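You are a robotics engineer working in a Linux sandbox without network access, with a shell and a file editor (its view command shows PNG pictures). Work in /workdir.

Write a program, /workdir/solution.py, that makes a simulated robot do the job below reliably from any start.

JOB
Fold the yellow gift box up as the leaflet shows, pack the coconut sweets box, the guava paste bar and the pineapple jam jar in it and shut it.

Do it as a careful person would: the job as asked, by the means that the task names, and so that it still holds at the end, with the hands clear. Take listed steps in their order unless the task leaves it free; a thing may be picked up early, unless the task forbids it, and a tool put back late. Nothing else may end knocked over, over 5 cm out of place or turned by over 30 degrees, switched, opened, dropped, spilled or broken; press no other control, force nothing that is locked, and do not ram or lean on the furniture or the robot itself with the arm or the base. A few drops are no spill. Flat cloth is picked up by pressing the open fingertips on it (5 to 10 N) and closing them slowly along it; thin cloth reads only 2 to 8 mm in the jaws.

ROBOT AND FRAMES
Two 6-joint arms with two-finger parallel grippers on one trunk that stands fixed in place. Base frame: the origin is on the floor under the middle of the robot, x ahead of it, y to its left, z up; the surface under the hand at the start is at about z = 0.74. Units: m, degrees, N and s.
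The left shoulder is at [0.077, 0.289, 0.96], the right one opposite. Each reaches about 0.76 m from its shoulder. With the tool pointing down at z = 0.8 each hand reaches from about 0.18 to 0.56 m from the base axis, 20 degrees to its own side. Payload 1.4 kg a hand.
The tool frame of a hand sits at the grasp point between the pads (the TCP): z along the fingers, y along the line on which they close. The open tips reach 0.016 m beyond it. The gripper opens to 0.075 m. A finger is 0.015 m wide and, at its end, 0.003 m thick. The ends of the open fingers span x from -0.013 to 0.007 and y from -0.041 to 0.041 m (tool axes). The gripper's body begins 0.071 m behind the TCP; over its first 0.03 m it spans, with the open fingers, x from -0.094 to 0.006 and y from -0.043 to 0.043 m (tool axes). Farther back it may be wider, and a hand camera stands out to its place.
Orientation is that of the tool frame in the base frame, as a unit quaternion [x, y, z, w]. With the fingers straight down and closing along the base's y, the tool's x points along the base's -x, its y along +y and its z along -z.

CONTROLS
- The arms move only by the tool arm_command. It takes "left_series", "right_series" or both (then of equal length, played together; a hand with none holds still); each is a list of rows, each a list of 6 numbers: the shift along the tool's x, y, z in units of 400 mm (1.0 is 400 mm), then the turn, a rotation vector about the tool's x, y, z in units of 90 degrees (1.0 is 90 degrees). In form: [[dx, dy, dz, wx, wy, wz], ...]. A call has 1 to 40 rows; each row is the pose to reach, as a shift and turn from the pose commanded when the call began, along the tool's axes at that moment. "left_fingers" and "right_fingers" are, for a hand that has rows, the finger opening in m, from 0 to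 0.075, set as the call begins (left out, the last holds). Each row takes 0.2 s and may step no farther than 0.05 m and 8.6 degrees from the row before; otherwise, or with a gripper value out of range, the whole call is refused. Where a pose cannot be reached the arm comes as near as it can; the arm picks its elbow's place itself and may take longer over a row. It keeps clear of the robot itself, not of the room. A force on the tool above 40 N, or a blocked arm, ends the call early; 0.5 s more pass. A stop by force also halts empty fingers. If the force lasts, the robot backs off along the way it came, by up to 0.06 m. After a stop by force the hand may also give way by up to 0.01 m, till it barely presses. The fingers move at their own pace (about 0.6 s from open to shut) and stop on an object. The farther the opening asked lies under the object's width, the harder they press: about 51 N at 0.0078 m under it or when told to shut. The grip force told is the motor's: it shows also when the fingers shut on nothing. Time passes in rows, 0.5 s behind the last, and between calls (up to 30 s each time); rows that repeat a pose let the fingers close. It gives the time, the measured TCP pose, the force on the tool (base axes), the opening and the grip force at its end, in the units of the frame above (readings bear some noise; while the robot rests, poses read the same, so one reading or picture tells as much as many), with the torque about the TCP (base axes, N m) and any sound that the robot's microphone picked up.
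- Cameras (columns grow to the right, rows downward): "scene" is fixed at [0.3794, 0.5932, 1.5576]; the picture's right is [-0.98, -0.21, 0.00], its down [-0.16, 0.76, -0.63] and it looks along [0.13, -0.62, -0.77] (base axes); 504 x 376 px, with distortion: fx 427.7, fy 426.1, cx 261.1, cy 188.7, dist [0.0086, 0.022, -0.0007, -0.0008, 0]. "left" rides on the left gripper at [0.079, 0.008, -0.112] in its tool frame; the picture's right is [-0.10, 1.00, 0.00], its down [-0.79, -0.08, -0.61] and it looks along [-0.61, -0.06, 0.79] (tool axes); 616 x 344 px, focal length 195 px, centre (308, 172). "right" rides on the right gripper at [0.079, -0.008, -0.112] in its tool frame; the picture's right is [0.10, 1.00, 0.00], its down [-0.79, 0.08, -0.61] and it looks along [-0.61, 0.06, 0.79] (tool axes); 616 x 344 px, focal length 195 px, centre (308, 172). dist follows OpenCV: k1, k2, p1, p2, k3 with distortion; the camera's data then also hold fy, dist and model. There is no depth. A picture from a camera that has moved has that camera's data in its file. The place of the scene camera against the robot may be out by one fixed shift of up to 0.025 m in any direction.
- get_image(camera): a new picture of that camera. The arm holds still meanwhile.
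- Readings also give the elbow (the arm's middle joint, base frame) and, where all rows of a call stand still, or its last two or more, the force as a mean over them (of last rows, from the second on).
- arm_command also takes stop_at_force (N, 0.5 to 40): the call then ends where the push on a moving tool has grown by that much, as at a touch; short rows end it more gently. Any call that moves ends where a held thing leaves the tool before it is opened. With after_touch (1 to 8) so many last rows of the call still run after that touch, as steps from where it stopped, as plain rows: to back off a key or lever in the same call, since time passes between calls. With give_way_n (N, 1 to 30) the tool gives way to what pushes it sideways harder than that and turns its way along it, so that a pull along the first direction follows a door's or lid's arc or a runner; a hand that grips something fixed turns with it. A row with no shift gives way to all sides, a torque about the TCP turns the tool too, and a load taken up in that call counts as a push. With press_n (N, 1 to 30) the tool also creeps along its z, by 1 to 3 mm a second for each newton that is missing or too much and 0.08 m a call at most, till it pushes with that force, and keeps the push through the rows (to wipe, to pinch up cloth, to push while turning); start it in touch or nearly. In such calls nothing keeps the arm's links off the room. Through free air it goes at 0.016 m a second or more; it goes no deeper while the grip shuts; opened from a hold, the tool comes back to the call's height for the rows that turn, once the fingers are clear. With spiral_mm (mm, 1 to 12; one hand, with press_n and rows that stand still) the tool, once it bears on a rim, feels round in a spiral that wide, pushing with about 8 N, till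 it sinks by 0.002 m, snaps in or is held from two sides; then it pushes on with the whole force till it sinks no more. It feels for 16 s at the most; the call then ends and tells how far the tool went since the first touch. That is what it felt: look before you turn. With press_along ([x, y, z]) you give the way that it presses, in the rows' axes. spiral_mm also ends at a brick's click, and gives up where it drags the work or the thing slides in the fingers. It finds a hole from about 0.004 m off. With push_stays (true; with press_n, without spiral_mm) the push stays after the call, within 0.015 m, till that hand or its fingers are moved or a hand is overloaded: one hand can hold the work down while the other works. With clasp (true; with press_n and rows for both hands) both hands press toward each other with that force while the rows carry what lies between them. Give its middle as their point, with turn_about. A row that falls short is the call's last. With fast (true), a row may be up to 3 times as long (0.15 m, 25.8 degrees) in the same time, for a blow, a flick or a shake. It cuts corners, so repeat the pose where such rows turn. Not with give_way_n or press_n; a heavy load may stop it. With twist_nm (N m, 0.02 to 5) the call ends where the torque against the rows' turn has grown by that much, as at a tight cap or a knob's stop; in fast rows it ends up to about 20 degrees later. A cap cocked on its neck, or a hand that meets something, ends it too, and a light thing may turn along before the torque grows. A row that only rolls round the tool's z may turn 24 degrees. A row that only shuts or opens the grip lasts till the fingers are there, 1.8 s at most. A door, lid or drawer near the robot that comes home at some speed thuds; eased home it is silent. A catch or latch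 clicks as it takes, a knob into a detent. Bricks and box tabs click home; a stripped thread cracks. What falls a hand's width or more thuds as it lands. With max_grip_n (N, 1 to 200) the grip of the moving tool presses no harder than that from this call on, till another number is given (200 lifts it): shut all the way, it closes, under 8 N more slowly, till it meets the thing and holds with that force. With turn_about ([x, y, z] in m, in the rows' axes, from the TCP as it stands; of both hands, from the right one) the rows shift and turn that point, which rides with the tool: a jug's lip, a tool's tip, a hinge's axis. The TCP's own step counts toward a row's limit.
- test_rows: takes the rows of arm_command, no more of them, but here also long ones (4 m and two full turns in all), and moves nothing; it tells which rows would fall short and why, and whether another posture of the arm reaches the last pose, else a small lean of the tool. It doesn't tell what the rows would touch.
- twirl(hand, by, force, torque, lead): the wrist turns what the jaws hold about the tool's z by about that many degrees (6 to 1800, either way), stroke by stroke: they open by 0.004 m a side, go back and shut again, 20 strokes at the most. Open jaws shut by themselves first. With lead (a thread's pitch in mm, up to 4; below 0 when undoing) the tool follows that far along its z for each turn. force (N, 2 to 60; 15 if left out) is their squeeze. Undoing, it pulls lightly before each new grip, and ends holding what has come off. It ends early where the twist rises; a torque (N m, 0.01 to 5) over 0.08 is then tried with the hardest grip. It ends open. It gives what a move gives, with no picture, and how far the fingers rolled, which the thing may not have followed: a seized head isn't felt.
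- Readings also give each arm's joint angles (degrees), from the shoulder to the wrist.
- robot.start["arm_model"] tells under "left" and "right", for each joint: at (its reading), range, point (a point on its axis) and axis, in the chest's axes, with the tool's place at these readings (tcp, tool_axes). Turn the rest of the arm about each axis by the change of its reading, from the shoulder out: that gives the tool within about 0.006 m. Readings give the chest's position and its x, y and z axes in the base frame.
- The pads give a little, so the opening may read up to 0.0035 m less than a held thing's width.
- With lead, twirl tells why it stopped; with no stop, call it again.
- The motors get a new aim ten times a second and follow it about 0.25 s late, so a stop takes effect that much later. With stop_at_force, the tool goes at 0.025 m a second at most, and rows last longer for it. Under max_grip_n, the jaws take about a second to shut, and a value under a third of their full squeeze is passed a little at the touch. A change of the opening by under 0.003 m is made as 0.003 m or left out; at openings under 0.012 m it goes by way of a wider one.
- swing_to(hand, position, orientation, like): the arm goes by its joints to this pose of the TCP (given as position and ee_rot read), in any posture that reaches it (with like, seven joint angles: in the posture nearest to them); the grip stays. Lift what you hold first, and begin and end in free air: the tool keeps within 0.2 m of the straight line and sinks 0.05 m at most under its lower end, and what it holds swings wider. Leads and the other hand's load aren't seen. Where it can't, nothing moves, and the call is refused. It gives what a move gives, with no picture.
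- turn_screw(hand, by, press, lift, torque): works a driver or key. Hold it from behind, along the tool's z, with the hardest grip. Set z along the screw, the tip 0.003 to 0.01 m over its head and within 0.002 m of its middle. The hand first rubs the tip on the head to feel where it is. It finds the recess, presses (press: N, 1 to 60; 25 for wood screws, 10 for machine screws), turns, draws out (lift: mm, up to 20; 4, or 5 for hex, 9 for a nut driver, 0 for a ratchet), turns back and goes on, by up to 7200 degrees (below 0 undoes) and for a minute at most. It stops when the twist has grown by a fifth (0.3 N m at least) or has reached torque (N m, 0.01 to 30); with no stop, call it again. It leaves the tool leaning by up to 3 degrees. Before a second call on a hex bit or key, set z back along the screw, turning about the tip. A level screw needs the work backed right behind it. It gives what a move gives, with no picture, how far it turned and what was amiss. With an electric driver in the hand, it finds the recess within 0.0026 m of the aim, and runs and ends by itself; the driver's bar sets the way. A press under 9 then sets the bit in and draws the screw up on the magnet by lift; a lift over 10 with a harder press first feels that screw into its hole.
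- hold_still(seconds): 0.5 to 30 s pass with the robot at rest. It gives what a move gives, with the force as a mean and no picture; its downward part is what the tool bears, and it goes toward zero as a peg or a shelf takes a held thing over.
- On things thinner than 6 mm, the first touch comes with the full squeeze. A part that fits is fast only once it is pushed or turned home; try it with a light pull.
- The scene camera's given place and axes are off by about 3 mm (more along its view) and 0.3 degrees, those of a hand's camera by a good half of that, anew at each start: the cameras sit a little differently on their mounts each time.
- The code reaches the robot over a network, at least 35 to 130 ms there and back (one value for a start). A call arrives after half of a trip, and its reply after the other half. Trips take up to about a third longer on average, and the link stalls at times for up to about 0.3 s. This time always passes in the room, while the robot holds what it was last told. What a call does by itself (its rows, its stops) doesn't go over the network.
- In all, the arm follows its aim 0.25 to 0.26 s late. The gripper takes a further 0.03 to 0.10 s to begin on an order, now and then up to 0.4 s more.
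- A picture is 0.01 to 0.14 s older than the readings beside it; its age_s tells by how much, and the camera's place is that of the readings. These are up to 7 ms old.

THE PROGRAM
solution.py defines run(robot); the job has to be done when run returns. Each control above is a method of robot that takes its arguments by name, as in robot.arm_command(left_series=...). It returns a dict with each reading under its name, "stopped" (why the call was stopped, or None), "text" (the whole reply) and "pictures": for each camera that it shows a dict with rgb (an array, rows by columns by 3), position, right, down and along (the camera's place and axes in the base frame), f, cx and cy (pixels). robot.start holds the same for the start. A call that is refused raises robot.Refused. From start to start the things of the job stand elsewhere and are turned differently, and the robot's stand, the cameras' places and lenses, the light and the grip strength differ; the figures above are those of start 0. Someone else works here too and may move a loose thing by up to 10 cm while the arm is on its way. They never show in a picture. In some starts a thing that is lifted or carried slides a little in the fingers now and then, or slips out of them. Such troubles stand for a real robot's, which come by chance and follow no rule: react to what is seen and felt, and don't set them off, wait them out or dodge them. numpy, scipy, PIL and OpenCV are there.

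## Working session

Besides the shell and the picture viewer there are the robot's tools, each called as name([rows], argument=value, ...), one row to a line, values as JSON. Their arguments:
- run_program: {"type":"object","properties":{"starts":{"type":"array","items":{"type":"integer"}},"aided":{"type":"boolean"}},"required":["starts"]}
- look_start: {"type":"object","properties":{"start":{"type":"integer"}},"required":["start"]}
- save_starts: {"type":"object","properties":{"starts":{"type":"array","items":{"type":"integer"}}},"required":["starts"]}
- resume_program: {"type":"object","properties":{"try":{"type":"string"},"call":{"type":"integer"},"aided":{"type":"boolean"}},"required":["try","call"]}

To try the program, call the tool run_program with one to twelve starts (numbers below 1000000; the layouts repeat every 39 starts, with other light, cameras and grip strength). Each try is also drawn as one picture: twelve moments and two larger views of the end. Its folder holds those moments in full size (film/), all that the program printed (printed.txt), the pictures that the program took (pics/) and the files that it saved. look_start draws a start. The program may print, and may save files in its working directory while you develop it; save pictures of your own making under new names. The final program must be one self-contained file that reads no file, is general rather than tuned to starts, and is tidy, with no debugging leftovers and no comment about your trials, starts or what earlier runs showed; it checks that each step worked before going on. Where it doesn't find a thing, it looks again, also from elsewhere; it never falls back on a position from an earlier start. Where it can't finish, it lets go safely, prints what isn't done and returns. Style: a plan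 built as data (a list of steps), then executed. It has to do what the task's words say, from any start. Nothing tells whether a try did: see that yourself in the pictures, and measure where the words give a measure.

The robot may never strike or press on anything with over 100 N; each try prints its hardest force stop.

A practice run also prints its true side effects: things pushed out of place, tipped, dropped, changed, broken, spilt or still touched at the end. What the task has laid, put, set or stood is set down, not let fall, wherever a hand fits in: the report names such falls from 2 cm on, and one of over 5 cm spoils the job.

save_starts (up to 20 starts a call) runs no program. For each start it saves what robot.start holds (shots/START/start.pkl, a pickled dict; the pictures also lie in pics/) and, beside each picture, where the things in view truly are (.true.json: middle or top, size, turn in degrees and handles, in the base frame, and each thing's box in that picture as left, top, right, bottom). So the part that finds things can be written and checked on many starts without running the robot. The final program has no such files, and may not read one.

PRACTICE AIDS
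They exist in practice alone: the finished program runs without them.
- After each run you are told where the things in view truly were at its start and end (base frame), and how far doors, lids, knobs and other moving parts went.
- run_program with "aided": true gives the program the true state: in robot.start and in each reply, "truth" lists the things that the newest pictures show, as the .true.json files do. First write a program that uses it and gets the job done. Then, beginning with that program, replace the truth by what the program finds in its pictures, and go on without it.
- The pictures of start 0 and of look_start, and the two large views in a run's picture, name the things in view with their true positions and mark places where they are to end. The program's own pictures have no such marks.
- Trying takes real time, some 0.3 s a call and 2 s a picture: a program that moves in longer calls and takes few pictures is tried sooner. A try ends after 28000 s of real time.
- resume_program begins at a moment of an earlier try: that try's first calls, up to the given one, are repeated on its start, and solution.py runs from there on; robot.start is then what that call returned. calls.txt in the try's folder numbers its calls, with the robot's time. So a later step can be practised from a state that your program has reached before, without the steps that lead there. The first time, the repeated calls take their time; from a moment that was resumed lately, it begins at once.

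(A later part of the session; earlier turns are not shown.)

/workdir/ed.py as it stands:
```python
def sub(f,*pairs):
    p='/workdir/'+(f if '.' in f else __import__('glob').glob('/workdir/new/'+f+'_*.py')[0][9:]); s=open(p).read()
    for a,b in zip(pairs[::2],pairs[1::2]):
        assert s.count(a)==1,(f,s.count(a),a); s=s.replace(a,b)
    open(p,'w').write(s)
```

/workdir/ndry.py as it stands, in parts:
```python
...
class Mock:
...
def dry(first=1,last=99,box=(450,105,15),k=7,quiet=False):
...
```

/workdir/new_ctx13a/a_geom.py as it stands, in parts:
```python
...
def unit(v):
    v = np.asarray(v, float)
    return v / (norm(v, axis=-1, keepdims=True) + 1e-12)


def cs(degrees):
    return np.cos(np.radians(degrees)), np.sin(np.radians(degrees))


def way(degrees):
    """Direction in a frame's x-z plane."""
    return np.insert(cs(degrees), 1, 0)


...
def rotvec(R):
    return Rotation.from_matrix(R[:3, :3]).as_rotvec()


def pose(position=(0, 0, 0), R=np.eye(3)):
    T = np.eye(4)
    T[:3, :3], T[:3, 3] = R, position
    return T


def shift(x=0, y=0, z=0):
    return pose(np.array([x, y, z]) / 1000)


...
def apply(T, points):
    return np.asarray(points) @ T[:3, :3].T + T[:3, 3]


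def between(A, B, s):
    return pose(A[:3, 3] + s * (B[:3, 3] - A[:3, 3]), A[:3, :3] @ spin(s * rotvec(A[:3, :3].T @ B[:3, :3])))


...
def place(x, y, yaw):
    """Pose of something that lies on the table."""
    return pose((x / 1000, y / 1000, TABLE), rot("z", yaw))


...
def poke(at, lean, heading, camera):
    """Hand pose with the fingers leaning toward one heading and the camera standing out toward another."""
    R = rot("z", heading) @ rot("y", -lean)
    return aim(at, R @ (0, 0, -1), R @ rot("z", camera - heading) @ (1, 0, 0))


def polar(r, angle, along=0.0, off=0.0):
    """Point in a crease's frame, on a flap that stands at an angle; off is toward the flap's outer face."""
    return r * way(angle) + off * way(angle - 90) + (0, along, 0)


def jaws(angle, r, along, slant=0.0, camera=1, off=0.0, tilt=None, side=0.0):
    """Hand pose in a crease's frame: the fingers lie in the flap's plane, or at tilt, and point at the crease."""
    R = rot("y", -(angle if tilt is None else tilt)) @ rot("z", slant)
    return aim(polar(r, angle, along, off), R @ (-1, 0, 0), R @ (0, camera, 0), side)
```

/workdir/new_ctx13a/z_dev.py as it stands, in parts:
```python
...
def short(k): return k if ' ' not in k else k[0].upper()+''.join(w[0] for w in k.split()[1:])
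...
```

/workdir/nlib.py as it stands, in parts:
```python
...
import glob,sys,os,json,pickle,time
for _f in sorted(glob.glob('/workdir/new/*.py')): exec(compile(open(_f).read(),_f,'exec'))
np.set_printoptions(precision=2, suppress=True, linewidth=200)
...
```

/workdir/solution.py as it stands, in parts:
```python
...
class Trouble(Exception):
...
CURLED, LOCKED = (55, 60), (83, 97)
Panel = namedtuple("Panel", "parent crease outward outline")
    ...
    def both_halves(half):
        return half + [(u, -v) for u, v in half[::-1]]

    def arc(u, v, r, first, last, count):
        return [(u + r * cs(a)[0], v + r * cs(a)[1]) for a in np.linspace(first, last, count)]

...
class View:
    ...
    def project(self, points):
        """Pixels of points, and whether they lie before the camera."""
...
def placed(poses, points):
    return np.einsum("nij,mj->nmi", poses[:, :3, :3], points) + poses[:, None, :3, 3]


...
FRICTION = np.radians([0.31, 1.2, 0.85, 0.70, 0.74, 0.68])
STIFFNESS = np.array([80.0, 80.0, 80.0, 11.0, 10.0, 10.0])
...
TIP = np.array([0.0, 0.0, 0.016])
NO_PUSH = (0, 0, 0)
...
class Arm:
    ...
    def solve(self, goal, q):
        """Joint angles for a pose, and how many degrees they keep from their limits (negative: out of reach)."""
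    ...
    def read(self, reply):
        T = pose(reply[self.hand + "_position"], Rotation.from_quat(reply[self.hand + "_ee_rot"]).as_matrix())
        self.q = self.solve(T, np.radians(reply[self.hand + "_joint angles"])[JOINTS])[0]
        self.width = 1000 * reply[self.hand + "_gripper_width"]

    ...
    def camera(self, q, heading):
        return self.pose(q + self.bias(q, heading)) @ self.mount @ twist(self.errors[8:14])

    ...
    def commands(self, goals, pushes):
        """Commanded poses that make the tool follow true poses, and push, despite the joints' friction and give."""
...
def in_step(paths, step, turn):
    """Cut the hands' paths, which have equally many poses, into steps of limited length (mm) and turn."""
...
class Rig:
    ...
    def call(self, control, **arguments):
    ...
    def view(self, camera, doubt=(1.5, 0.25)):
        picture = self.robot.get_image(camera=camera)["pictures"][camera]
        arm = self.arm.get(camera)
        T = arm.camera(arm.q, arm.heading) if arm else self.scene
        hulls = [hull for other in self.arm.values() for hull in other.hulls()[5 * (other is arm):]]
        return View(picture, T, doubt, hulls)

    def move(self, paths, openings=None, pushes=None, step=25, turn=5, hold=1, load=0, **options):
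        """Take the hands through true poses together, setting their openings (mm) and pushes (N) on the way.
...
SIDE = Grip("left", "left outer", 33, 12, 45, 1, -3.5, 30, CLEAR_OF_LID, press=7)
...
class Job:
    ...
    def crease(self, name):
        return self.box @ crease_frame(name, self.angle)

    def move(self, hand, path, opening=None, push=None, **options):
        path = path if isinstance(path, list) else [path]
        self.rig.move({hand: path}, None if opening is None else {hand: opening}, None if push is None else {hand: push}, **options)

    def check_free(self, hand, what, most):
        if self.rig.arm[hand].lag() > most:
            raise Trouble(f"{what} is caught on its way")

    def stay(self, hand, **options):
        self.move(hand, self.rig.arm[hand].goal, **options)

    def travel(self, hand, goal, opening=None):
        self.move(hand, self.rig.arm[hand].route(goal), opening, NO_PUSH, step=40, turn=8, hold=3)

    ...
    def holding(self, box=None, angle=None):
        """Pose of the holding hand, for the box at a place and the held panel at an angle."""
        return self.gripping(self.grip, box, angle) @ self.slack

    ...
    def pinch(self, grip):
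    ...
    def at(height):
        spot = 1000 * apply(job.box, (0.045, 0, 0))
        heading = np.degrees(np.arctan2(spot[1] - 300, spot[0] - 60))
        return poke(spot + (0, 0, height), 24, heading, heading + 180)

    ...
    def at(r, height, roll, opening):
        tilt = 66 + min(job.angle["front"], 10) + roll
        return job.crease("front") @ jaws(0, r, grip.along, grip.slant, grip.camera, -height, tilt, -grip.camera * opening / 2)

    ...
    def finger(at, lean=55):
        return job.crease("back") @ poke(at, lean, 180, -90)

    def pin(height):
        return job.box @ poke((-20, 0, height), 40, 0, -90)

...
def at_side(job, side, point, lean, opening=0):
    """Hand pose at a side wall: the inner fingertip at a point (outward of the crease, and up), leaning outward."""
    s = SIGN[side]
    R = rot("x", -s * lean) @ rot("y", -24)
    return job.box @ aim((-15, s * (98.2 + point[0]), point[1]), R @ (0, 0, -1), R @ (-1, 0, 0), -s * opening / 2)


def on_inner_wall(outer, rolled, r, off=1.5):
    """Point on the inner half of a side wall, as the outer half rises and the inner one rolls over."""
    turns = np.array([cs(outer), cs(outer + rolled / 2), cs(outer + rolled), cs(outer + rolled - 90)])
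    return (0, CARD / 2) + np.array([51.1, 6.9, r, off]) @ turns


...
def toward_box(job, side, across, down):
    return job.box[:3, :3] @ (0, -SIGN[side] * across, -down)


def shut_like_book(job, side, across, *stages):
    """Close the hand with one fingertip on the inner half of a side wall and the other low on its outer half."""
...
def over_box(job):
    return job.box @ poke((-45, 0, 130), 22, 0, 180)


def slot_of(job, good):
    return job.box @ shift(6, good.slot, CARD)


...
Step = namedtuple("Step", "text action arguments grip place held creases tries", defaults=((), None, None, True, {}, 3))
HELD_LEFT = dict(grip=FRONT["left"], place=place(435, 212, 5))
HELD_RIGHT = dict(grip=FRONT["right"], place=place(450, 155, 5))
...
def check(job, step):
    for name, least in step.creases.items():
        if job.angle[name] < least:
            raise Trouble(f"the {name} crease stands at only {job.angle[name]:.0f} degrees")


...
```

```bash
cd /workdir && cp solution.py /tmp/before.py && cat > tidy1.py <<'E'
from ed import sub
sub('b','''        "front": Panel("base", (-56.5, 0), (-1, 0), both_halves([(-56.5, 95), (-107, 95)] + arc(-107, 0, 11, 90, 15, 4))),
''','''        "front": Panel("base", (-56.5, 0), (-1, 0),
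                       both_halves([(-56.5, 95), (-107, 95)] + arc(-107, 0, 11, 90, 15, 4))),
''',
'''def side_wall(side, outer, shape):
''','''def side_wall(side, outer, shape):
    """The angles of a side wall's three creases."""
''',
'''def carried_by(name, parent):
''','''def carried_by(name, parent):
    """Whether a panel moves when another one does."""
''')
sub('c','''            x, y = (x * scale + 2 * p1 * x * y + p2 * (r2 + 2 * x * x), y * scale + p1 * (r2 + 2 * y * y) + 2 * p2 * x * y)
''','''            x, y = (x * scale + 2 * p1 * x * y + p2 * (r2 + 2 * x * x),
                    y * scale + p1 * (r2 + 2 * y * y) + 2 * p2 * x * y)
''',
'''                cv2.fillConvexPoly(mask, cv2.convexHull(np.round(np.clip(pixels[ahead], -4000, 4000)).astype(np.int32)), 1)
''','''                corners = np.round(np.clip(pixels[ahead], -4000, 4000)).astype(np.int32)
                cv2.fillConvexPoly(mask, cv2.convexHull(corners), 1)
''',
'''        slopes = np.stack([np.sum((self.project(points + 1e-4 * e)[0] - pixels) * normals, 1) for e in np.eye(3)], 1) / 1e-4
''','''        slopes = np.stack([np.sum((self.project(points + 1e-4 * e)[0] - pixels) * normals, 1)
                           for e in np.eye(3)], 1) / 1e-4
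''',
'''    facing = np.sum((placed(poses, foot + outward) - placed(poses, foot)) * (view.given[:3, 3] - placed(poses, foot)), -1) > 0
''','''    spots = placed(poses, foot)
    facing = np.sum((placed(poses, foot + outward) - spots) * (view.given[:3, 3] - spots), -1) > 0
''',
'def fit_box(views, box, angle, loose={}, reaches=','def fit_box(views, box, angle, loose=(), reaches=',
'''    start, own = dict(angle), 3 + len(loose)
''','''    start, loose, own = dict(angle), dict(loose), 3 + len(loose)
''')
sub('d','''FINGER = np.array([(x, y, z) for z, back, thick in ((17, -7, 4), (-52, -80, 24)) for x in (back, 8) for y in (-2, thick)])
''','''FINGER = np.array([(x, y, z) for z, back, thick in ((17, -7, 4), (-52, -80, 24))
                   for x in (back, 8) for y in (-2, thick)])
''',
'''JOINTS = [0, 1, 3, 4, 5, 6]
''','''# For each joint that moves: its reading's index, its friction as an angle, its stiffness (N m per radian) and its play.
JOINTS = [0, 1, 3, 4, 5, 6]
''',
'''ERROR_SPREAD =''','''# How large an arm's errors may be: six joint offsets, two sags, the camera's shift and turn, the shoulder's shift.
ERROR_SPREAD =''',
'''"""The links' angles for a true pose, and their leeway. An arm that would be overstretched stops a little short."""''',
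'''"""The links' angles for a true pose, and their leeway. Rather than overstretch, the arm stops a little short."""''',
'''            found, leeway = self.solve(pose(short / 1000 * unit(self.points[1] - goal[:3, 3]) - self.errors[14:]) @ goal, links)
''','''            inward = short / 1000 * unit(self.points[1] - goal[:3, 3])
            found, leeway = self.solve(pose(inward - self.errors[14:]) @ goal, links)
''',
'''            target = q + FRICTION * heading + np.sum(np.cross(apply(goal, TIP) - points, push) * axes, axis=1) / STIFFNESS
''','''            torques = np.sum(np.cross(apply(goal, TIP) - points, push) * axes, axis=1)
            target = q + FRICTION * heading + torques / STIFFNESS
''',
'''        plans = {h: self.arm[h].commands(p, np.linspace(self.arm[h].push, pushes[h], len(p) + 1)[1:]) for h, p in goals.items()}
        rows = in_step({hand: [self.arm[hand].command] + plan[0] + plan[0][-1:] * hold for hand, plan in plans.items()}, 48, 8.3)
''','''        """Send the rows for the hands' goals, and tell whether all of them were played."""
        plans = {hand: self.arm[hand].commands(path, np.linspace(self.arm[hand].push, pushes[hand], len(path) + 1)[1:])
                 for hand, path in goals.items()}
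        rows = in_step({hand: [self.arm[hand].command] + plan[0] + plan[0][-1:] * hold
                        for hand, plan in plans.items()}, 48, 8.3)
''',
'''            count = min(next((i for i, D in enumerate(part) if norm(rotvec(D)) > 2.7), len(part)) for part in steps.values())
''','''            count = min(next((i for i, D in enumerate(part) if norm(rotvec(D)) > 2.7), len(part))
                        for part in steps.values())
''',
'''                try:
                    self.call("swing_to", hand=hand, position=now[hand + "_position"], orientation=now[hand + "_ee_rot"],
                              like=now[hand + "_joint angles"])
                except Trouble:
                    pass
''','''                with suppress(Trouble):
                    self.call("swing_to", hand=hand, position=now[hand + "_position"],
                              orientation=now[hand + "_ee_rot"], like=now[hand + "_joint angles"])
''',
'''    def leeway(self, q):
''','''    def leeway(self, q):
        """How many degrees the joints keep from their limits, and the elbow from being straight."""
''',
'''    def camera(self, q, heading):
''','''    def camera(self, q, heading):
        """The hand camera's true pose, for joint readings and the ways in which the joints last turned."""
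''')
sub('e','''# A pinch on a panel: where the jaws sit on it; their opening; the way in, from far to near, as (farther out, tilt, off, up);
# the least angle at which the panel is taken; the angle at which it is then held; and how hard the hand bears down.
''','''# A pinch on a panel: where the jaws sit on it; their opening; the way in, from far to near, as (farther out, tilt,
# off, up); the least angle at which the panel is taken; the angle at which it is held; how hard the hand bears down.
''',
'''        self.rig.move({hand: path}, None if opening is None else {hand: opening}, None if push is None else {hand: push}, **options)
''','''        openings, pushes = (None if value is None else {hand: value} for value in (opening, push))
        self.rig.move({hand: path}, openings, pushes, **options)
''',
'''        return shift(z=up) @ crease @ jaws(angle, grip.r + out, grip.along, grip.slant, grip.camera, grip.off + off, angle + tilt)
''','''        on_panel = jaws(angle, grip.r + out, grip.along, grip.slant, grip.camera, grip.off + off, angle + tilt)
        return shift(z=up) @ crease @ on_panel
''',
'''tilt=0, off=0, up=0):
        angle = self''','''tilt=0, off=0, up=0):
        """Pose of the hand in a grip, or on its way into it."""
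        angle = self''',
'''            self.move(self.grip.hand, [self.holding(between(self.box, goal, s)) for s in (0.25, 0.5, 0.75, 1)], push=NO_PUSH)
''','''            path = [self.holding(between(self.box, goal, s)) for s in (0.25, 0.5, 0.75, 1)]
            self.move(self.grip.hand, path, push=NO_PUSH)
''',
'''    def pinch(self, grip):
''','''    def pinch(self, grip):
        """Take a panel between the fingers."""
''',
'''    def check_free(self, hand, what, most):
''','''    def check_free(self, hand, what, most):
        """Make sure that a hand keeps up with its goal, to within so many millimetres."""
''',
'''    def stay(self, hand, **options):
''','''    def stay(self, hand, **options):
        """Change a hand's opening or push where it is."""
''',
'''    def travel(self, hand, goal, opening=None):
''','''    def travel(self, hand, goal, opening=None):
        """Go quickly through free air."""
''',
'''SURVEY = {''','''# Places from which each hand looks at the blank: the fingertips' x, y and z, and their lean, heading and camera side.
SURVEY = {''')
sub('f','''        return np.array([job.edge - 19 + np.dot(cs((yaw + turned) / 2), (97.5, -45)) - x, np.clip(y, 105, 150) - y, turned - yaw])
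''','''        ahead = job.edge - 19 + np.dot(cs((yaw + turned) / 2), (97.5, -45))
        return np.array([ahead - x, np.clip(y, 105, 150) - y, turned - yaw])
''',
'''        return job.crease("front") @ jaws(0, r, grip.along, grip.slant, grip.camera, -height, tilt, -grip.camera * opening / 2)
''','''        inner_tip = -grip.camera * opening / 2
        return job.crease("front") @ jaws(0, r, grip.along, grip.slant, grip.camera, -height, tilt, inner_tip)
''',
'''"""Pin the base with one hand, and push the back wall over with the other, so far that it springs back to upright."""''',
'''"""Pin the base with one hand and push the back wall over with the other, so far that it springs back upright."""''',
'''        job.move("right", finger(polar(63, angle, 0, 3), lean), push=job.crease("back")[:3, :3] @ way(slope) * force, step=8, hold=0)
''','''        push = job.crease("back")[:3, :3] @ way(slope) * force
        job.move("right", finger(polar(63, angle, 0, 3), lean), push=push, step=8, hold=0)
''',
'''        job.move("right", [finger((225, 0, 20))] * (start >= 8) + [T for a, T in lifting.items() if a > start - 8], step=20)
''','''        under = [finger((225, 0, 20))] if start >= 8 else []
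        job.move("right", under + [T for a, T in lifting.items() if a > start - 8], step=20)
''',
'''    job.move("left", [pin(3), pin(3) @ shift(z=-65), job.box @ poke((-120, 0, 72), 33, 0, -90), job.box @ poke((-175, 0, 75), 18, 0, -90)],
             push=NO_PUSH, step=15)
''','''    over_front = [job.box @ poke((-120, 0, 72), 33, 0, -90), job.box @ poke((-175, 0, 75), 18, 0, -90)]
    job.move("left", [pin(3), pin(3) @ shift(z=-65), *over_front], push=NO_PUSH, step=15)
''',
'''    job.move(side, [at(a) for a in (138, 118, 98, 78)] + [at(78, off=25), at(78, off=55, up=30 if force else 50)], step=15, push=NO_PUSH)
''','''    away = [at(78, off=25), at(78, off=55, up=30 if force else 50)]
    job.move(side, [at(a) for a in (138, 118, 98, 78)] + away, step=15, push=NO_PUSH)
''',
'''    u, radii, force, first, last = {"front ear": (-78.5, (36, 36, 36), 0, (44, 95, 100), (42, 105, 100)),
                                    "back ear": (78.5, (36, 36, 36), 0, (53, 78, 135), (52, 55, 105)),
                                    "wing": (169.5, (30, 26, 35), 3.4, (60, 85, 100), (62, 55, 70))}[kind]
''','''    u, radii, force, first, last = SWEEPS[kind]
''',
'''def sweep_flap(job, name):''','''# How a flap is swept: the fingertips' place along its crease; their distance from it early, midway and late; their
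# push; and the hand's lean, heading and camera side, at first and at last.
SWEEPS = {"front ear": (-78.5, (36, 36, 36), 0, (44, 95, 100), (42, 105, 100)),
          "back ear": (78.5, (36, 36, 36), 0, (53, 78, 135), (52, 55, 105)),
          "wing": (169.5, (30, 26, 35), 3.4, (60, 85, 100), (62, 55, 70))}


def sweep_flap(job, name):''',
'''    points = [108 * np.array(cs(a)) - (15, 18) for a in (20, 35)] + [on_inner_wall(a, 12, 26, 3.5) for a in (45, 60, 75, 90)]
    job.move(side, [at_side(job, side, point, 45) for point in points], step=15)
    job.move(side, [at_side(job, side, on_inner_wall(a, 5, 26, off), 45) for a, off in ((70, 4), (50, 6), (40, 25))], step=20)
''','''    rising = [108 * np.array(cs(a)) - (15, 18) for a in (20, 35)]
    rising += [on_inner_wall(a, 12, 26, 3.5) for a in (45, 60, 75, 90)]
    leaving = [on_inner_wall(a, 5, 26, off) for a, off in ((70, 4), (50, 6), (40, 25))]
    job.move(side, [at_side(job, side, point, 45) for point in rising], step=15)
    job.move(side, [at_side(job, side, point, 45) for point in leaving], step=20)
''',
'''        job.move(side, at_side(job, side, tip, lean, norm(span)), norm(span), toward_box(job, side, across, down), step=8, max_grip_n=25)
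''','''        job.move(side, at_side(job, side, tip, lean, norm(span)), norm(span), toward_box(job, side, across, down),
                 step=8, max_grip_n=25)
''',
'''    job.move(side, [at_side(job, side, on_inner_wall(a, 8, 25, off), 45) for a, off in ((outer, 10), (max(outer, 60), 3.5))], step=15)
''','''    meeting = [on_inner_wall(outer, 8, 25, 10), on_inner_wall(max(outer, 60), 8, 25, 3.5)]
    job.move(side, [at_side(job, side, point, 45) for point in meeting], step=15)
''',
'''    shut_like_book(job, side, 0, (90, 24, 22, 4), (110, 25, 20, 5), (125, 27, 18, 5), (140, 29, 16, 6), (155, 32, 14, 6))
''','''    shut_like_book(job, side, 0,
                   (90, 24, 22, 4), (110, 25, 20, 5), (125, 27, 18, 5), (140, 29, 16, 6), (155, 32, 14, 6))
''',
'''    """Close the hand with one fingertip on the inner half of a side wall and the other low on its outer half."""
''','''    """Close the hand with one fingertip on the inner half of a side wall and the other low on its outer half.

    A stage tells how far the wall is rolled, where the two fingertips lie on it, and the downward push."""
''',
'''"""Straddle a side wall that is curled already, push it upright with the outer fingertip and roll it over the ears."""''',
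'''"""Straddle a side wall that is curled already, push it upright with the outer fingertip and roll it over."""''',
'''"""Squeeze the rolled wall flat, then slide the fingers down it in a light grip, so that the tabs find their slots."""''',
'''"""Squeeze the rolled wall flat and slide the fingers down it in a light grip, so that its tabs find the slots."""''',
'''    job.angle.update({**side_wall(side, 90, LOCKED), side + " front ear": 90, side + " back ear": 90}, front=89, back=89)
''','''    job.angle.update(side_wall(side, 90, LOCKED))
    job.angle.update({"front": 89, "back": 89, side + " front ear": 90, side + " back ear": 90})
''',
'''def stays_rolled(job, side):
''','''def stays_rolled(job, side):
    """Look whether a rolled wall keeps standing without the hand."""
''')
sub('g','''    job.move("right", [slot_of(job, good) @ poke(at, 40, 0, 180) for at in ((3, 0, 40), (-20, 0, 90))] + [over_box(job)], step=15, hold=3)
''','''    leaving = [slot_of(job, good) @ poke(at, 40, 0, 180) for at in ((3, 0, 40), (-20, 0, 90))]
    job.move("right", leaving + [over_box(job)], step=15, hold=3)
''',
'''def move_good(job, good, path, **options):
''','''def move_good(job, good, path, **options):
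    """Move a held thing, and make sure that it is still in the fingers."""
''')
sub('h','''    for lid, tuck, along in ((14, 112, 7), (14, 126, 8), (14, 140, 8), (30, 140, 4.5), (45, 140, 3), (60, 140, 2), (72, 140, 1.5)):
''','''    for lid, tuck, along in ((14, 112, 7), (14, 126, 8), (14, 140, 8),
                             (30, 140, 4.5), (45, 140, 3), (60, 140, 2), (72, 140, 1.5)):
''',
'''    for u, z, lid, force in ((-40, 58, 75, 2), (-50, 60, 75, 2.2), (-62, 63, 76, 2.4), (-75, 66, 77, 2.6), (-79, 62, 84, 3.5),
                             (-80, 56, 91, 5), (-80, 56, 91, 9)):
''','''    for u, z, lid, force in ((-40, 58, 75, 2), (-50, 60, 75, 2.2), (-62, 63, 76, 2.4), (-75, 66, 77, 2.6),
                             (-79, 62, 84, 3.5), (-80, 56, 91, 5), (-80, 56, 91, 9)):
''',
'''def on_tuck(lid, tuck, off=0):
''','''def on_tuck(lid, tuck, off=0):
    """Point on the tuck flap's outer face, in the box."""
''')
sub('i','''PACKING = dict(''','''SQUARE = place(400, 30, 0)
PACKING = dict(''',
'''    *[Step(f"fold the {ear} in", fold_flap, (ear,), **hold, creases={ear: 55})
      for side, hold in (("right", HELD_LEFT), ("left", HELD_RIGHT)) for ear in (side + " back ear", side + " front ear")],
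''','''    Step("fold the right back ear in", fold_flap, ("right back ear",), **HELD_LEFT, creases={"right back ear": 55}),
    Step("fold the right front ear in", fold_flap, ("right front ear",), **HELD_LEFT, creases={"right front ear": 55}),
    Step("fold the left back ear in", fold_flap, ("left back ear",), **HELD_RIGHT, creases={"left back ear": 55}),
    Step("fold the left front ear in", fold_flap, ("left front ear",), **HELD_RIGHT, creases={"left front ear": 55}),
''',
'Job.release, (), SIDE, place(400, 30, 0))','Job.release, (), SIDE, SQUARE)',
'LID["left"], place(400, 30, 0)','LID["left"], SQUARE','LID["right"], place(400, 30, 0)','LID["right"], SQUARE',
'''def prepare(job, step):
''','''def prepare(job, step):
    """Bring the box to a step's place, and hold it there or take the hands off."""
''','''def check(job, step):
''','''def check(job, step):
    """Make sure that the step's creases, as last seen, have turned far enough."""
''')
E
python3 tidy1.py && ./nmk final && python3 - <<'E'
L=open('/workdir/solution.py').read().split('\n')
for i,l in enumerate(L):
    if len(l)>120: print(i+1,len(l),l.strip()[:80])
E
tail -c 200 new/a_geom.py | cat -A | tail -4; cat ndry.py | head -40
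```

```text
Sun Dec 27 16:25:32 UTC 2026
554 121 """The links' angles for a true pose, and their leeway. Rather than overstretch,
    R = rot("y", -(angle if tilt is None else tilt)) @ rot("z", slant)$
    return aim(polar(r, angle, along, off), R @ (-1, 0, 0), R @ (0, camera, 0), side)$
$
$
"""dry run of the plan against a kinematic mock: python3 ndry.py [yaw] [first] [last]"""
from ngeo import *
if not os.environ.get('P'): STIFFNESS*=1e6; FRICTION*=0
class Mock:
    class Refused(Exception): pass
    def __init__(s,k=7):
        s.k=k; s.start=st=start(k); s.arm={h:Arm(st,h) for h in HANDS}; s.r={k:v for k,v in st.items() if k!='pictures'}; s.cmd={h:a.chain(a.q)[0] for h,a in s.arm.items()}; s.bad={}; s.states=[]; s.rows=0
    def good(s,name):
        t=[t for t in things(s.k)+things(s.k,'right') if t['name']==name][0]; return pose((*t['centre'][:2],.75),rot('z',t['yaw']))
    def flag(s,what,v,extra=''):
        f=sys._getframe(2); w=[]
        while f.f_code.co_name not in('attempt','<module>'): w.append('%s:%d'%(f.f_code.co_name,f.f_lineno)); f=f.f_back
        w=[x for x in w if x.split(':')[0] not in('call','follow','move','stay','prepare')]
        if v<s.bad.get(what,(1e9,))[0]: s.bad[what]=(round(v),extra,'<'.join(w[-3:]),len(s.states))
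    def arm_command(s,**kw):
        hs=[h for h in HANDS if h+'_series' in kw]; n=len(kw[hs[0]+'_series']); s.rows+=n; J=s.job
        for h in hs:
            if h+'_fingers' in kw: s.r[h+'_gripper_width']=kw[h+'_fingers'] or (PLAN[s.spy.step].arguments[0].size[1]/1000 if PLAN[s.spy.step].action is pack and kw.get('max_grip_n') ==22 else .05 if kw.get('max_grip_n')==8 else .0025 if 'max_grip_n' in kw else 0)
        for i in range(n):
            for h in hs:
                a=s.arm[h]; row=np.array(kw[h+'_series'][i]); T=s.cmd[h]@pose(row[:3]*.4,spin(row[3:]*np.pi/2)); a.q,m=a.solve(T,a.q)
                if m<4: s.flag('reach '+h,m,np.degrees(a.q).round())
            if i==n-1 or i%3==2:
                P={h:arm_parts(h,a.q,s.r[h+'_gripper_width']) for h,a in s.arm.items()}; s.states.append((P,J.box,dict(J.angle)))
                d=dist(P['left'],P['right'],far=.02)
                if d[1]: s.flag('arms',d[0]*1000,d[1:])
                for h in hs:
                    V=verts(P[h])
                    if V[:,1].min()<-.46: s.flag('wall',V[:,1].min()*1000)
                    if bodyx(P[h])<.175: s.flag('trunk '+h,bodyx(P[h])*1000)
                    if lowest(P[h])<.755: s.flag('table '+h,lowest(P[h])*1000-740)
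                    d=dist(P[h],GOODP,far=.01)
                    if d[1] and s.spy.step<13: s.flag('goods '+h,d[0]*1000,d[1:])
                    names=[f.f_code.co_name for f,_ in __import__('traceback').walk_stack(None)]
                    d=dist([p for p in P[h] if 'travel' in names or p[0].name!='finger'],box_parts(J.box,J.angle),far=.022 if "travel" in names else .012)
                    if d[1] and 'carry' not in names: s.flag(('travel ' if 'travel' in names else 'box ')+h,d[0]*1000,d[1:])
        for h in hs:
            a=s.arm[h]; s.cmd[h]=T=a.chain(a.q)[0]
            s.r[h+'_position']=T[:3,3].tolist(); s.r[h+'_ee_rot']=Rotation.from_matrix(T[:3,:3]).as_quat().tolist(); s.r[h+'_joint angles']=np.degrees(np.insert(a.q,2,0)).tolist()
        return dict(s.r,stopped=None,text='click' if kw.get('max_grip_n')==60 and J.rig.robot.step==12 or abs(J.rig.arm[hs[0]].push[2]+7)<.01 and J.rig.arm[hs[0]].width<1 else '')
```

```bash
cd /workdir && python3 - <<'E'
from ed import sub
sub('d',"Rather than overstretch, the arm stops a little short.","Rather than overstretch, the arm stops short.")
E
sed -n 40,80p ndry.py; sed -i "s#glob.glob('/workdir/new/\*.py')#glob.glob('/workdir/'+os.environ.get('SRC','new')+'/*.py')#" nlib.py && head -3 nlib.py
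```

```text
        return dict(s.r,stopped=None,text='click' if kw.get('max_grip_n')==60 and J.rig.robot.step==12 or abs(J.rig.arm[hs[0]].push[2]+7)<.01 and J.rig.arm[hs[0]].width<1 else '')
    def hold_still(s,seconds): return dict(s.r,stopped=None,text='')
def dry(first=1,last=99,box=(450,105,15),k=7,quiet=False):
    M=Mock(k); spy=M.spy=Spy(M); J=M.job=Dev(spy); J.box=place(*box); J.edge=306; SPY[:]=[spy]; J.rig.view=lambda c:None
    J.rig.move({h:J.rig.arm[h].route(PARK[h]) for h in HANDS})
    for i,step in list(enumerate(PLAN))[1:last+1]:
        spy.step=i; M.bad={}; M.rows=0; n=len(M.states); ok=attempt(J,step)
        if i==2: J.angle['front']=52
        if i==3: J.angle["lid"]=float(os.environ.get("LID",6))
        if i>=first:
            print(i,step.text,'' if ok else 'FAIL','rows',M.rows,'states',n)
            for w,v in M.bad.items(): print('     ',w,*v)
        if not ok: break
    return M
if __name__=='__main__':
    M=dry(*eval(sys.argv[1]) if len(sys.argv)>1 else ())
    if len(sys.argv)>2: sheet([draw(*M.states[i],eye=eval(sys.argv[3]) if len(sys.argv)>3 else (-.1,-.5,.45),f=700,size=(420,320)) for i in eval(sys.argv[2])])
"""offline helpers for the new sources"""
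import glob,sys,os,json,pickle,time
for _f in sorted(glob.glob('/workdir/'+os.environ.get('SRC','new')+'/*.py')): exec(compile(open(_f).read(),_f,'exec'))
```

```bash
cd /workdir && cat > same.py <<'E'
from ndry import *
rec=[]; _a=Mock.arm_command
def spy(s,**kw): rec.append((s.spy.step,kw)); return _a(s,**kw)
Mock.arm_command=spy
import io,contextlib
with contextlib.redirect_stdout(io.StringIO()) as out: dry()
pickle.dump(rec,open(sys.argv[1],'wb')); print(len(rec),'calls','FAIL' in out.getvalue())
E
(SRC=new_ctx13a python3 same.py /tmp/a.pkl & python3 same.py /tmp/b.pkl; wait); python3 - <<'E'
import pickle,numpy as np
a,b=(pickle.load(open(f'/tmp/{k}.pkl','rb')) for k in 'ab')
for i,((s,x),(t,y)) in enumerate(zip(a,b)):
    if x.keys()!=y.keys() or any(np.shape(x[k])!=np.shape(y[k]) or not np.allclose(x[k],y[k],atol=1e-6) for k in x): print('differs',i,s,t)
E
```

```text
376 calls False
376 calls False
differs 372 21 21
differs 373 21 21
differs 374 21 21
differs 375 21 21
```

```bash
cd /workdir && cp -r new new_ctx13b && ./nmk "last=99"
```

```text
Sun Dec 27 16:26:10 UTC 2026
```

run_program(starts=[241,242,243,244,245,246,247,248,249,250,251,252])

```text
start 241: the program ran to its end; ended at 950 s after 621 calls; force stops 0; side effects: none; picture: runs/105_start241/film.png
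truly, at the start (base frame, m): yellow gift box middle [0.481, 0.098, 0.741], turned -84.0 degrees; coconut sweets box middle [0.59, -0.188, 0.765], turned -86.0 degrees; yellow gift box inside top [0.485, 0.099, 0.743], turned -84.0 degrees; guava paste bar middle [0.505, -0.188, 0.762], turned -86.0 degrees; pineapple jam jar middle [0.423, -0.189, 0.769], turned -89.0 degrees; yellow gift box front wall middle [0.399, 0.09, 0.741], turned to 0.0 degrees (shut 90.0, open 0.0); yellow gift box left front ear middle [0.389, 0.209, 0.741], turned to -0.0 degrees (shut 90.0, open 0.0); yellow gift box right front ear middle [0.412, -0.029, 0.741], turned to -0.0 degrees (shut 90.0, open 0.0); yellow gift box left outer wall middle [0.469, 0.222, 0.741], turned to -0.0 degrees (shut 90.0, open 0.0); yellow gift box left wall top middle [0.466, 0.25, 0.741], turned to 0.0 degrees (shut 90.0, open 0.0); yellow gift box left inner wall middle [0.463, 0.278, 0.741], turned to 0.0 degrees (shut 90.0, open 0.0); yellow gift box right outer wall middle [0.493, -0.025, 0.741], turned to -0.0 degrees (shut 90.0, open 0.0); sweets board middle [0.505, -0.188, 0.745], turned -89.0 degrees; yellow gift box right wall top middle [0.496, -0.054, 0.741], turned to 0.0 degrees (shut 90.0, open 0.0); yellow gift box right inner wall middle [0.498, -0.082, 0.741], turned to 0.0 degrees (shut 90.0, open 0.0); yellow gift box back wall middle [0.563, 0.106, 0.741], turned to -0.0 degrees (shut 90.0, open 0.0)
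truly, at the end (base frame, m): yellow gift box left wall top middle [0.347, 0.196, 0.793], turned to 82.2 degrees (shut 90.0, open 0.0); yellow gift box left outer wall middle [0.345, 0.198, 0.767], turned to 89.5 degrees (shut 90.0, open 0.0); yellow gift box left inner wall middle [0.35, 0.193, 0.768], turned to 96.9 degrees (shut 90.0, open 0.0); sweets board middle [0.505, -0.188, 0.745], turned -89.0 degrees; yellow gift box lid middle [0.415, 0.129, 0.79], turned to 91.0 degrees (shut 90.0, open 0.0); yellow gift box tuck flap middle [0.377, 0.09, 0.766], turned to 88.5 degrees (shut 90.0, open 0.0); yellow gift box front wall middle [0.375, 0.088, 0.767], turned to 89.1 degrees (shut 90.0, open 0.0); yellow gift box right wall top middle [0.483, 0.062, 0.793], turned to 80.4 degrees (shut 90.0, open 0.0); yellow gift box right outer wall middle [0.485, 0.059, 0.767], turned to 89.5 degrees (shut 90.0, open 0.0); yellow gift box right inner wall middle [0.48, 0.064, 0.769], turned to 98.6 degrees (shut 90.0, open 0.0)
truly, parts that move: yellow gift box front wall turns from 90 (shut) to 0 (open) degrees: 0 at the start, 0 to 95 on the way, 89.1 at the end; yellow gift box left front ear turns from 90 (shut) to 0 (open) degrees: -0 at the start, -0 to 158.2 on the way, 89.5 at the end; yellow gift box right front ear turns from 90 (shut) to 0 (open) degrees: -0 at the start, -0 to 153.7 on the way, 89.5 at the end; yellow gift box left outer wall turns from 90 (shut) to 0 (open) degrees: -0 at the start, -0 to 90.5 on the way, 89.5 at the end; yellow gift box left wall top turns from 90 (shut) to 0 (open) degrees: 0 at the start, 0 to 98.4 on the way, 82.2 at the end; yellow gift box left inner wall turns from 90 (shut) to 0 (open) degrees: 0 at the start,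 0 to 108.5 on the way, 96.9 at the end; yellow gift box right outer wall turns from 90 (shut) to 0 (open) degrees: -0 at the start, -0.6 to 90.5 on the way, 89.5 at the end; yellow gift box right wall top turns from 90 (shut) to 0 (open) degrees: 0 at the start, 0 to 98.9 on the way, 80.4 at the end
pack the guava paste bar: the guava paste bar is no longer in its place
14 FAIL n423 t634  
END 621 949.6 lid est 100.8

start 242: the program ran to its end; ended at 1018 s after 645 calls; force stops 0; side effects: none; picture: runs/105_start242/film.png
truly, at the start (base frame, m): yellow gift box middle [0.459, 0.046, 0.741], turned -62.0 degrees; coconut sweets box middle [0.563, -0.251, 0.765], turned -102.0 degrees; yellow gift box inside top [0.463, 0.048, 0.743], turned -62.0 degrees; guava paste bar middle [0.481, -0.229, 0.762], turned -102.0 degrees; pineapple jam jar middle [0.402, -0.207, 0.769], turned -105.0 degrees; yellow gift box left front ear middle [0.332, 0.114, 0.741], turned to -0.0 degrees (shut 90.0, open 0.0); yellow gift box left outer wall middle [0.401, 0.156, 0.741], turned to -0.0 degrees (shut 90.0, open 0.0); yellow gift box front wall middle [0.387, 0.008, 0.741], turned to 0.0 degrees (shut 90.0, open 0.0); yellow gift box left wall top middle [0.388, 0.181, 0.741], turned to 0.0 degrees (shut 90.0, open 0.0); sweets board middle [0.481, -0.229, 0.745], turned -105.0 degrees; yellow gift box left inner wall middle [0.375, 0.206, 0.741], turned to 0.0 degrees (shut 90.0, open 0.0); yellow gift box left back ear middle [0.475, 0.19, 0.741], turned to 0.0 degrees (shut 90.0, open 0.0); yellow gift box right front ear middle [0.443, -0.097, 0.741], turned to -0.0 degrees (shut 90.0, open 0.0); yellow gift box back wall middle [0.532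, 0.084, 0.741], turned to -0.0 degrees (shut 90.0, open 0.0); yellow gift box right outer wall middle [0.517, -0.064, 0.741], turned to -0.0 degrees (shut 90.0, open 0.0); yellow gift box right inner wall middle [0.544, -0.114, 0.741], turned to 0.0 degrees (shut 90.0, open 0.0)
truly, at the end (base frame, m): yellow gift box left wall top middle [0.338, 0.196, 0.793], turned to 80.5 degrees (shut 90.0, open 0.0); yellow gift box left outer wall middle [0.335, 0.198, 0.767], turned to 89.5 degrees (shut 90.0, open 0.0); yellow gift box left inner wall middle [0.34, 0.193, 0.769], turned to 98.6 degrees (shut 90.0, open 0.0); sweets board middle [0.481, -0.229, 0.745], turned -105.0 degrees; yellow gift box lid middle [0.406, 0.13, 0.79], turned to 90.7 degrees (shut 90.0, open 0.0); yellow gift box front wall middle [0.365, 0.089, 0.767], turned to 89.1 degrees (shut 90.0, open 0.0); yellow gift box right wall top middle [0.473, 0.062, 0.793], turned to 82.3 degrees (shut 90.0, open 0.0); yellow gift box right outer wall middle [0.476, 0.06, 0.767], turned to 89.5 degrees (shut 90.0, open 0.0)
truly, parts that move: yellow gift box left front ear turns from 90 (shut) to 0 (open) degrees: -0 at the start, -0 to 160.8 on the way, 89.5 at the end; yellow gift box left outer wall turns from 90 (shut) to 0 (open) degrees: -0 at the start, -0 to 90.6 on the way, 89.5 at the end; yellow gift box front wall turns from 90 (shut) to 0 (open) degrees: 0 at the start, 0 to 95.5 on the way, 89.1 at the end; yellow gift box left wall top turns from 90 (shut) to 0 (open) degrees: 0 at the start, 0 to 98 on the way, 80.5 at the end; yellow gift box left inner wall turns from 90 (shut) to 0 (open) degrees: 0 at the start, 0 to 111.8 on the way, 98.6 at the end; yellow gift box left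 back ear turns from 90 (shut) to 0 (open) degrees: 0 at the start, -23 to 153.8 on the way, 89.5 at the end; yellow gift box right front ear turns from 90 (shut) to 0 (open) degrees: -0 at the start, -0 to 154.3 on the way, 89.5 at the end; yellow gift box back wall turns from 90 (shut) to 0 (open) degrees: -0 at the start, -0.2 to 145.9 on the way, 91.4 at the end
END 645 1017.9 lid est 102.2

start 243: the program ran to its end; ended at 983 s after 640 calls; force stops 0; side effects: none; picture: runs/105_start243/film.png
truly, at the start (base frame, m): yellow gift box middle [0.483, 0.131, 0.741], turned -88.0 degrees; coconut sweets box middle [0.582, -0.184, 0.765], turned -68.0 degrees; yellow gift box inside top [0.487, 0.131, 0.743], turned -88.0 degrees; guava paste bar middle [0.502, -0.211, 0.762], turned -68.0 degrees; pineapple jam jar middle [0.424, -0.237, 0.769], turned -71.0 degrees; sweets board middle [0.502, -0.211, 0.745], turned -71.0 degrees; yellow gift box front wall middle [0.401, 0.128, 0.741], turned to 0.0 degrees (shut 90.0, open 0.0); yellow gift box right inner wall middle [0.488, -0.05, 0.741], turned to 0.0 degrees (shut 90.0, open 0.0); yellow gift box right front ear middle [0.406, 0.009, 0.741], turned to -0.0 degrees (shut 90.0, open 0.0); yellow gift box right wall top middle [0.487, -0.022, 0.741], turned to 0.0 degrees (shut 90.0, open 0.0); yellow gift box left front ear middle [0.398, 0.248, 0.741], turned to -0.0 degrees (shut 90.0, open 0.0); yellow gift box right outer wall middle [0.486, 0.007, 0.741], turned to -0.0 degrees (shut 90.0, open 0.0); yellow gift box left outer wall middle [0.479, 0.255, 0.741], turned to -0.0 degrees (shut 90.0, open 0.0); yellow gift box left wall top middle [0.478, 0.284, 0.741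], turned to 0.0 degrees (shut 90.0, open 0.0); yellow gift box right back ear middle [0.567, 0.014, 0.741], turned to 0.0 degrees (shut 90.0, open 0.0); yellow gift box left inner wall middle [0.477, 0.312, 0.741], turned to 0.0 degrees (shut 90.0, open 0.0)
truly, at the end (base frame, m): yellow gift box left wall top middle [0.347, 0.19, 0.793], turned to 80.7 degrees (shut 90.0, open 0.0); yellow gift box left outer wall middle [0.345, 0.192, 0.767], turned to 89.5 degrees (shut 90.0, open 0.0); yellow gift box left inner wall middle [0.349, 0.187, 0.769], turned to 98.4 degrees (shut 90.0, open 0.0); yellow gift box left lid wing middle [0.353, 0.183, 0.772], turned to 94.5 degrees (shut 90.0, open 0.0); sweets board middle [0.502, -0.211, 0.745], turned -71.0 degrees; yellow gift box lid middle [0.413, 0.122, 0.79], turned to 90.9 degrees (shut 90.0, open 0.0); yellow gift box back wall middle [0.453, 0.16, 0.767], turned to 91.4 degrees (shut 90.0, open 0.0); yellow gift box front wall middle [0.372, 0.082, 0.767], turned to 89.1 degrees (shut 90.0, open 0.0); yellow gift box right wall top middle [0.479, 0.053, 0.793], turned to 79.9 degrees (shut 90.0, open 0.0); yellow gift box right outer wall middle [0.481, 0.05, 0.767], turned to 89.5 degrees (shut 90.0, open 0.0); yellow gift box right lid wing middle [0.473, 0.058, 0.772], turned to 88.8 degrees (shut 90.0, open 0.0); yellow gift box right inner wall middle [0.476, 0.056, 0.769], turned to 99.2 degrees (shut 90.0, open 0.0)
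truly, parts that move: yellow gift box front wall turns from 90 (shut) to 0 (open) degrees: 0 at the start, 0 to 94 on the way, 89.1 at the end; yellow gift box right inner wall turns from 90 (shut) to 0 (open) degrees: 0 at the start, 0 to 108.3 on the way, 99.2 at the end; yellow gift box right front ear turns from 90 (shut) to 0 (open) degrees: -0 at the start, -0 to 154.8 on the way, 89.5 at the end; yellow gift box right wall top turns from 90 (shut) to 0 (open) degrees: 0 at the start, 0 to 99.2 on the way, 79.9 at the end; yellow gift box left front ear turns from 90 (shut) to 0 (open) degrees: -0 at the start, -0 to 160.5 on the way, 89.5 at the end; yellow gift box right outer wall turns from 90 (shut) to 0 (open) degrees: -0 at the start, -0.6 to 90.5 on the way, 89.5 at the end; yellow gift box left outer wall turns from 90 (shut) to 0 (open) degrees: -0 at the start, -0 to 90.5 on the way, 89.5 at the end; yellow gift box left wall top turns from 90 (shut) to 0 (open) degrees: 0 at the start, 0 to 97.8 on the way, 80.7 at the end
END 640 983.2 lid est 103.6

start 244: the program ran to its end; ended at 975 s after 629 calls; force stops 0; side effects: none; picture: runs/105_start244/film.png
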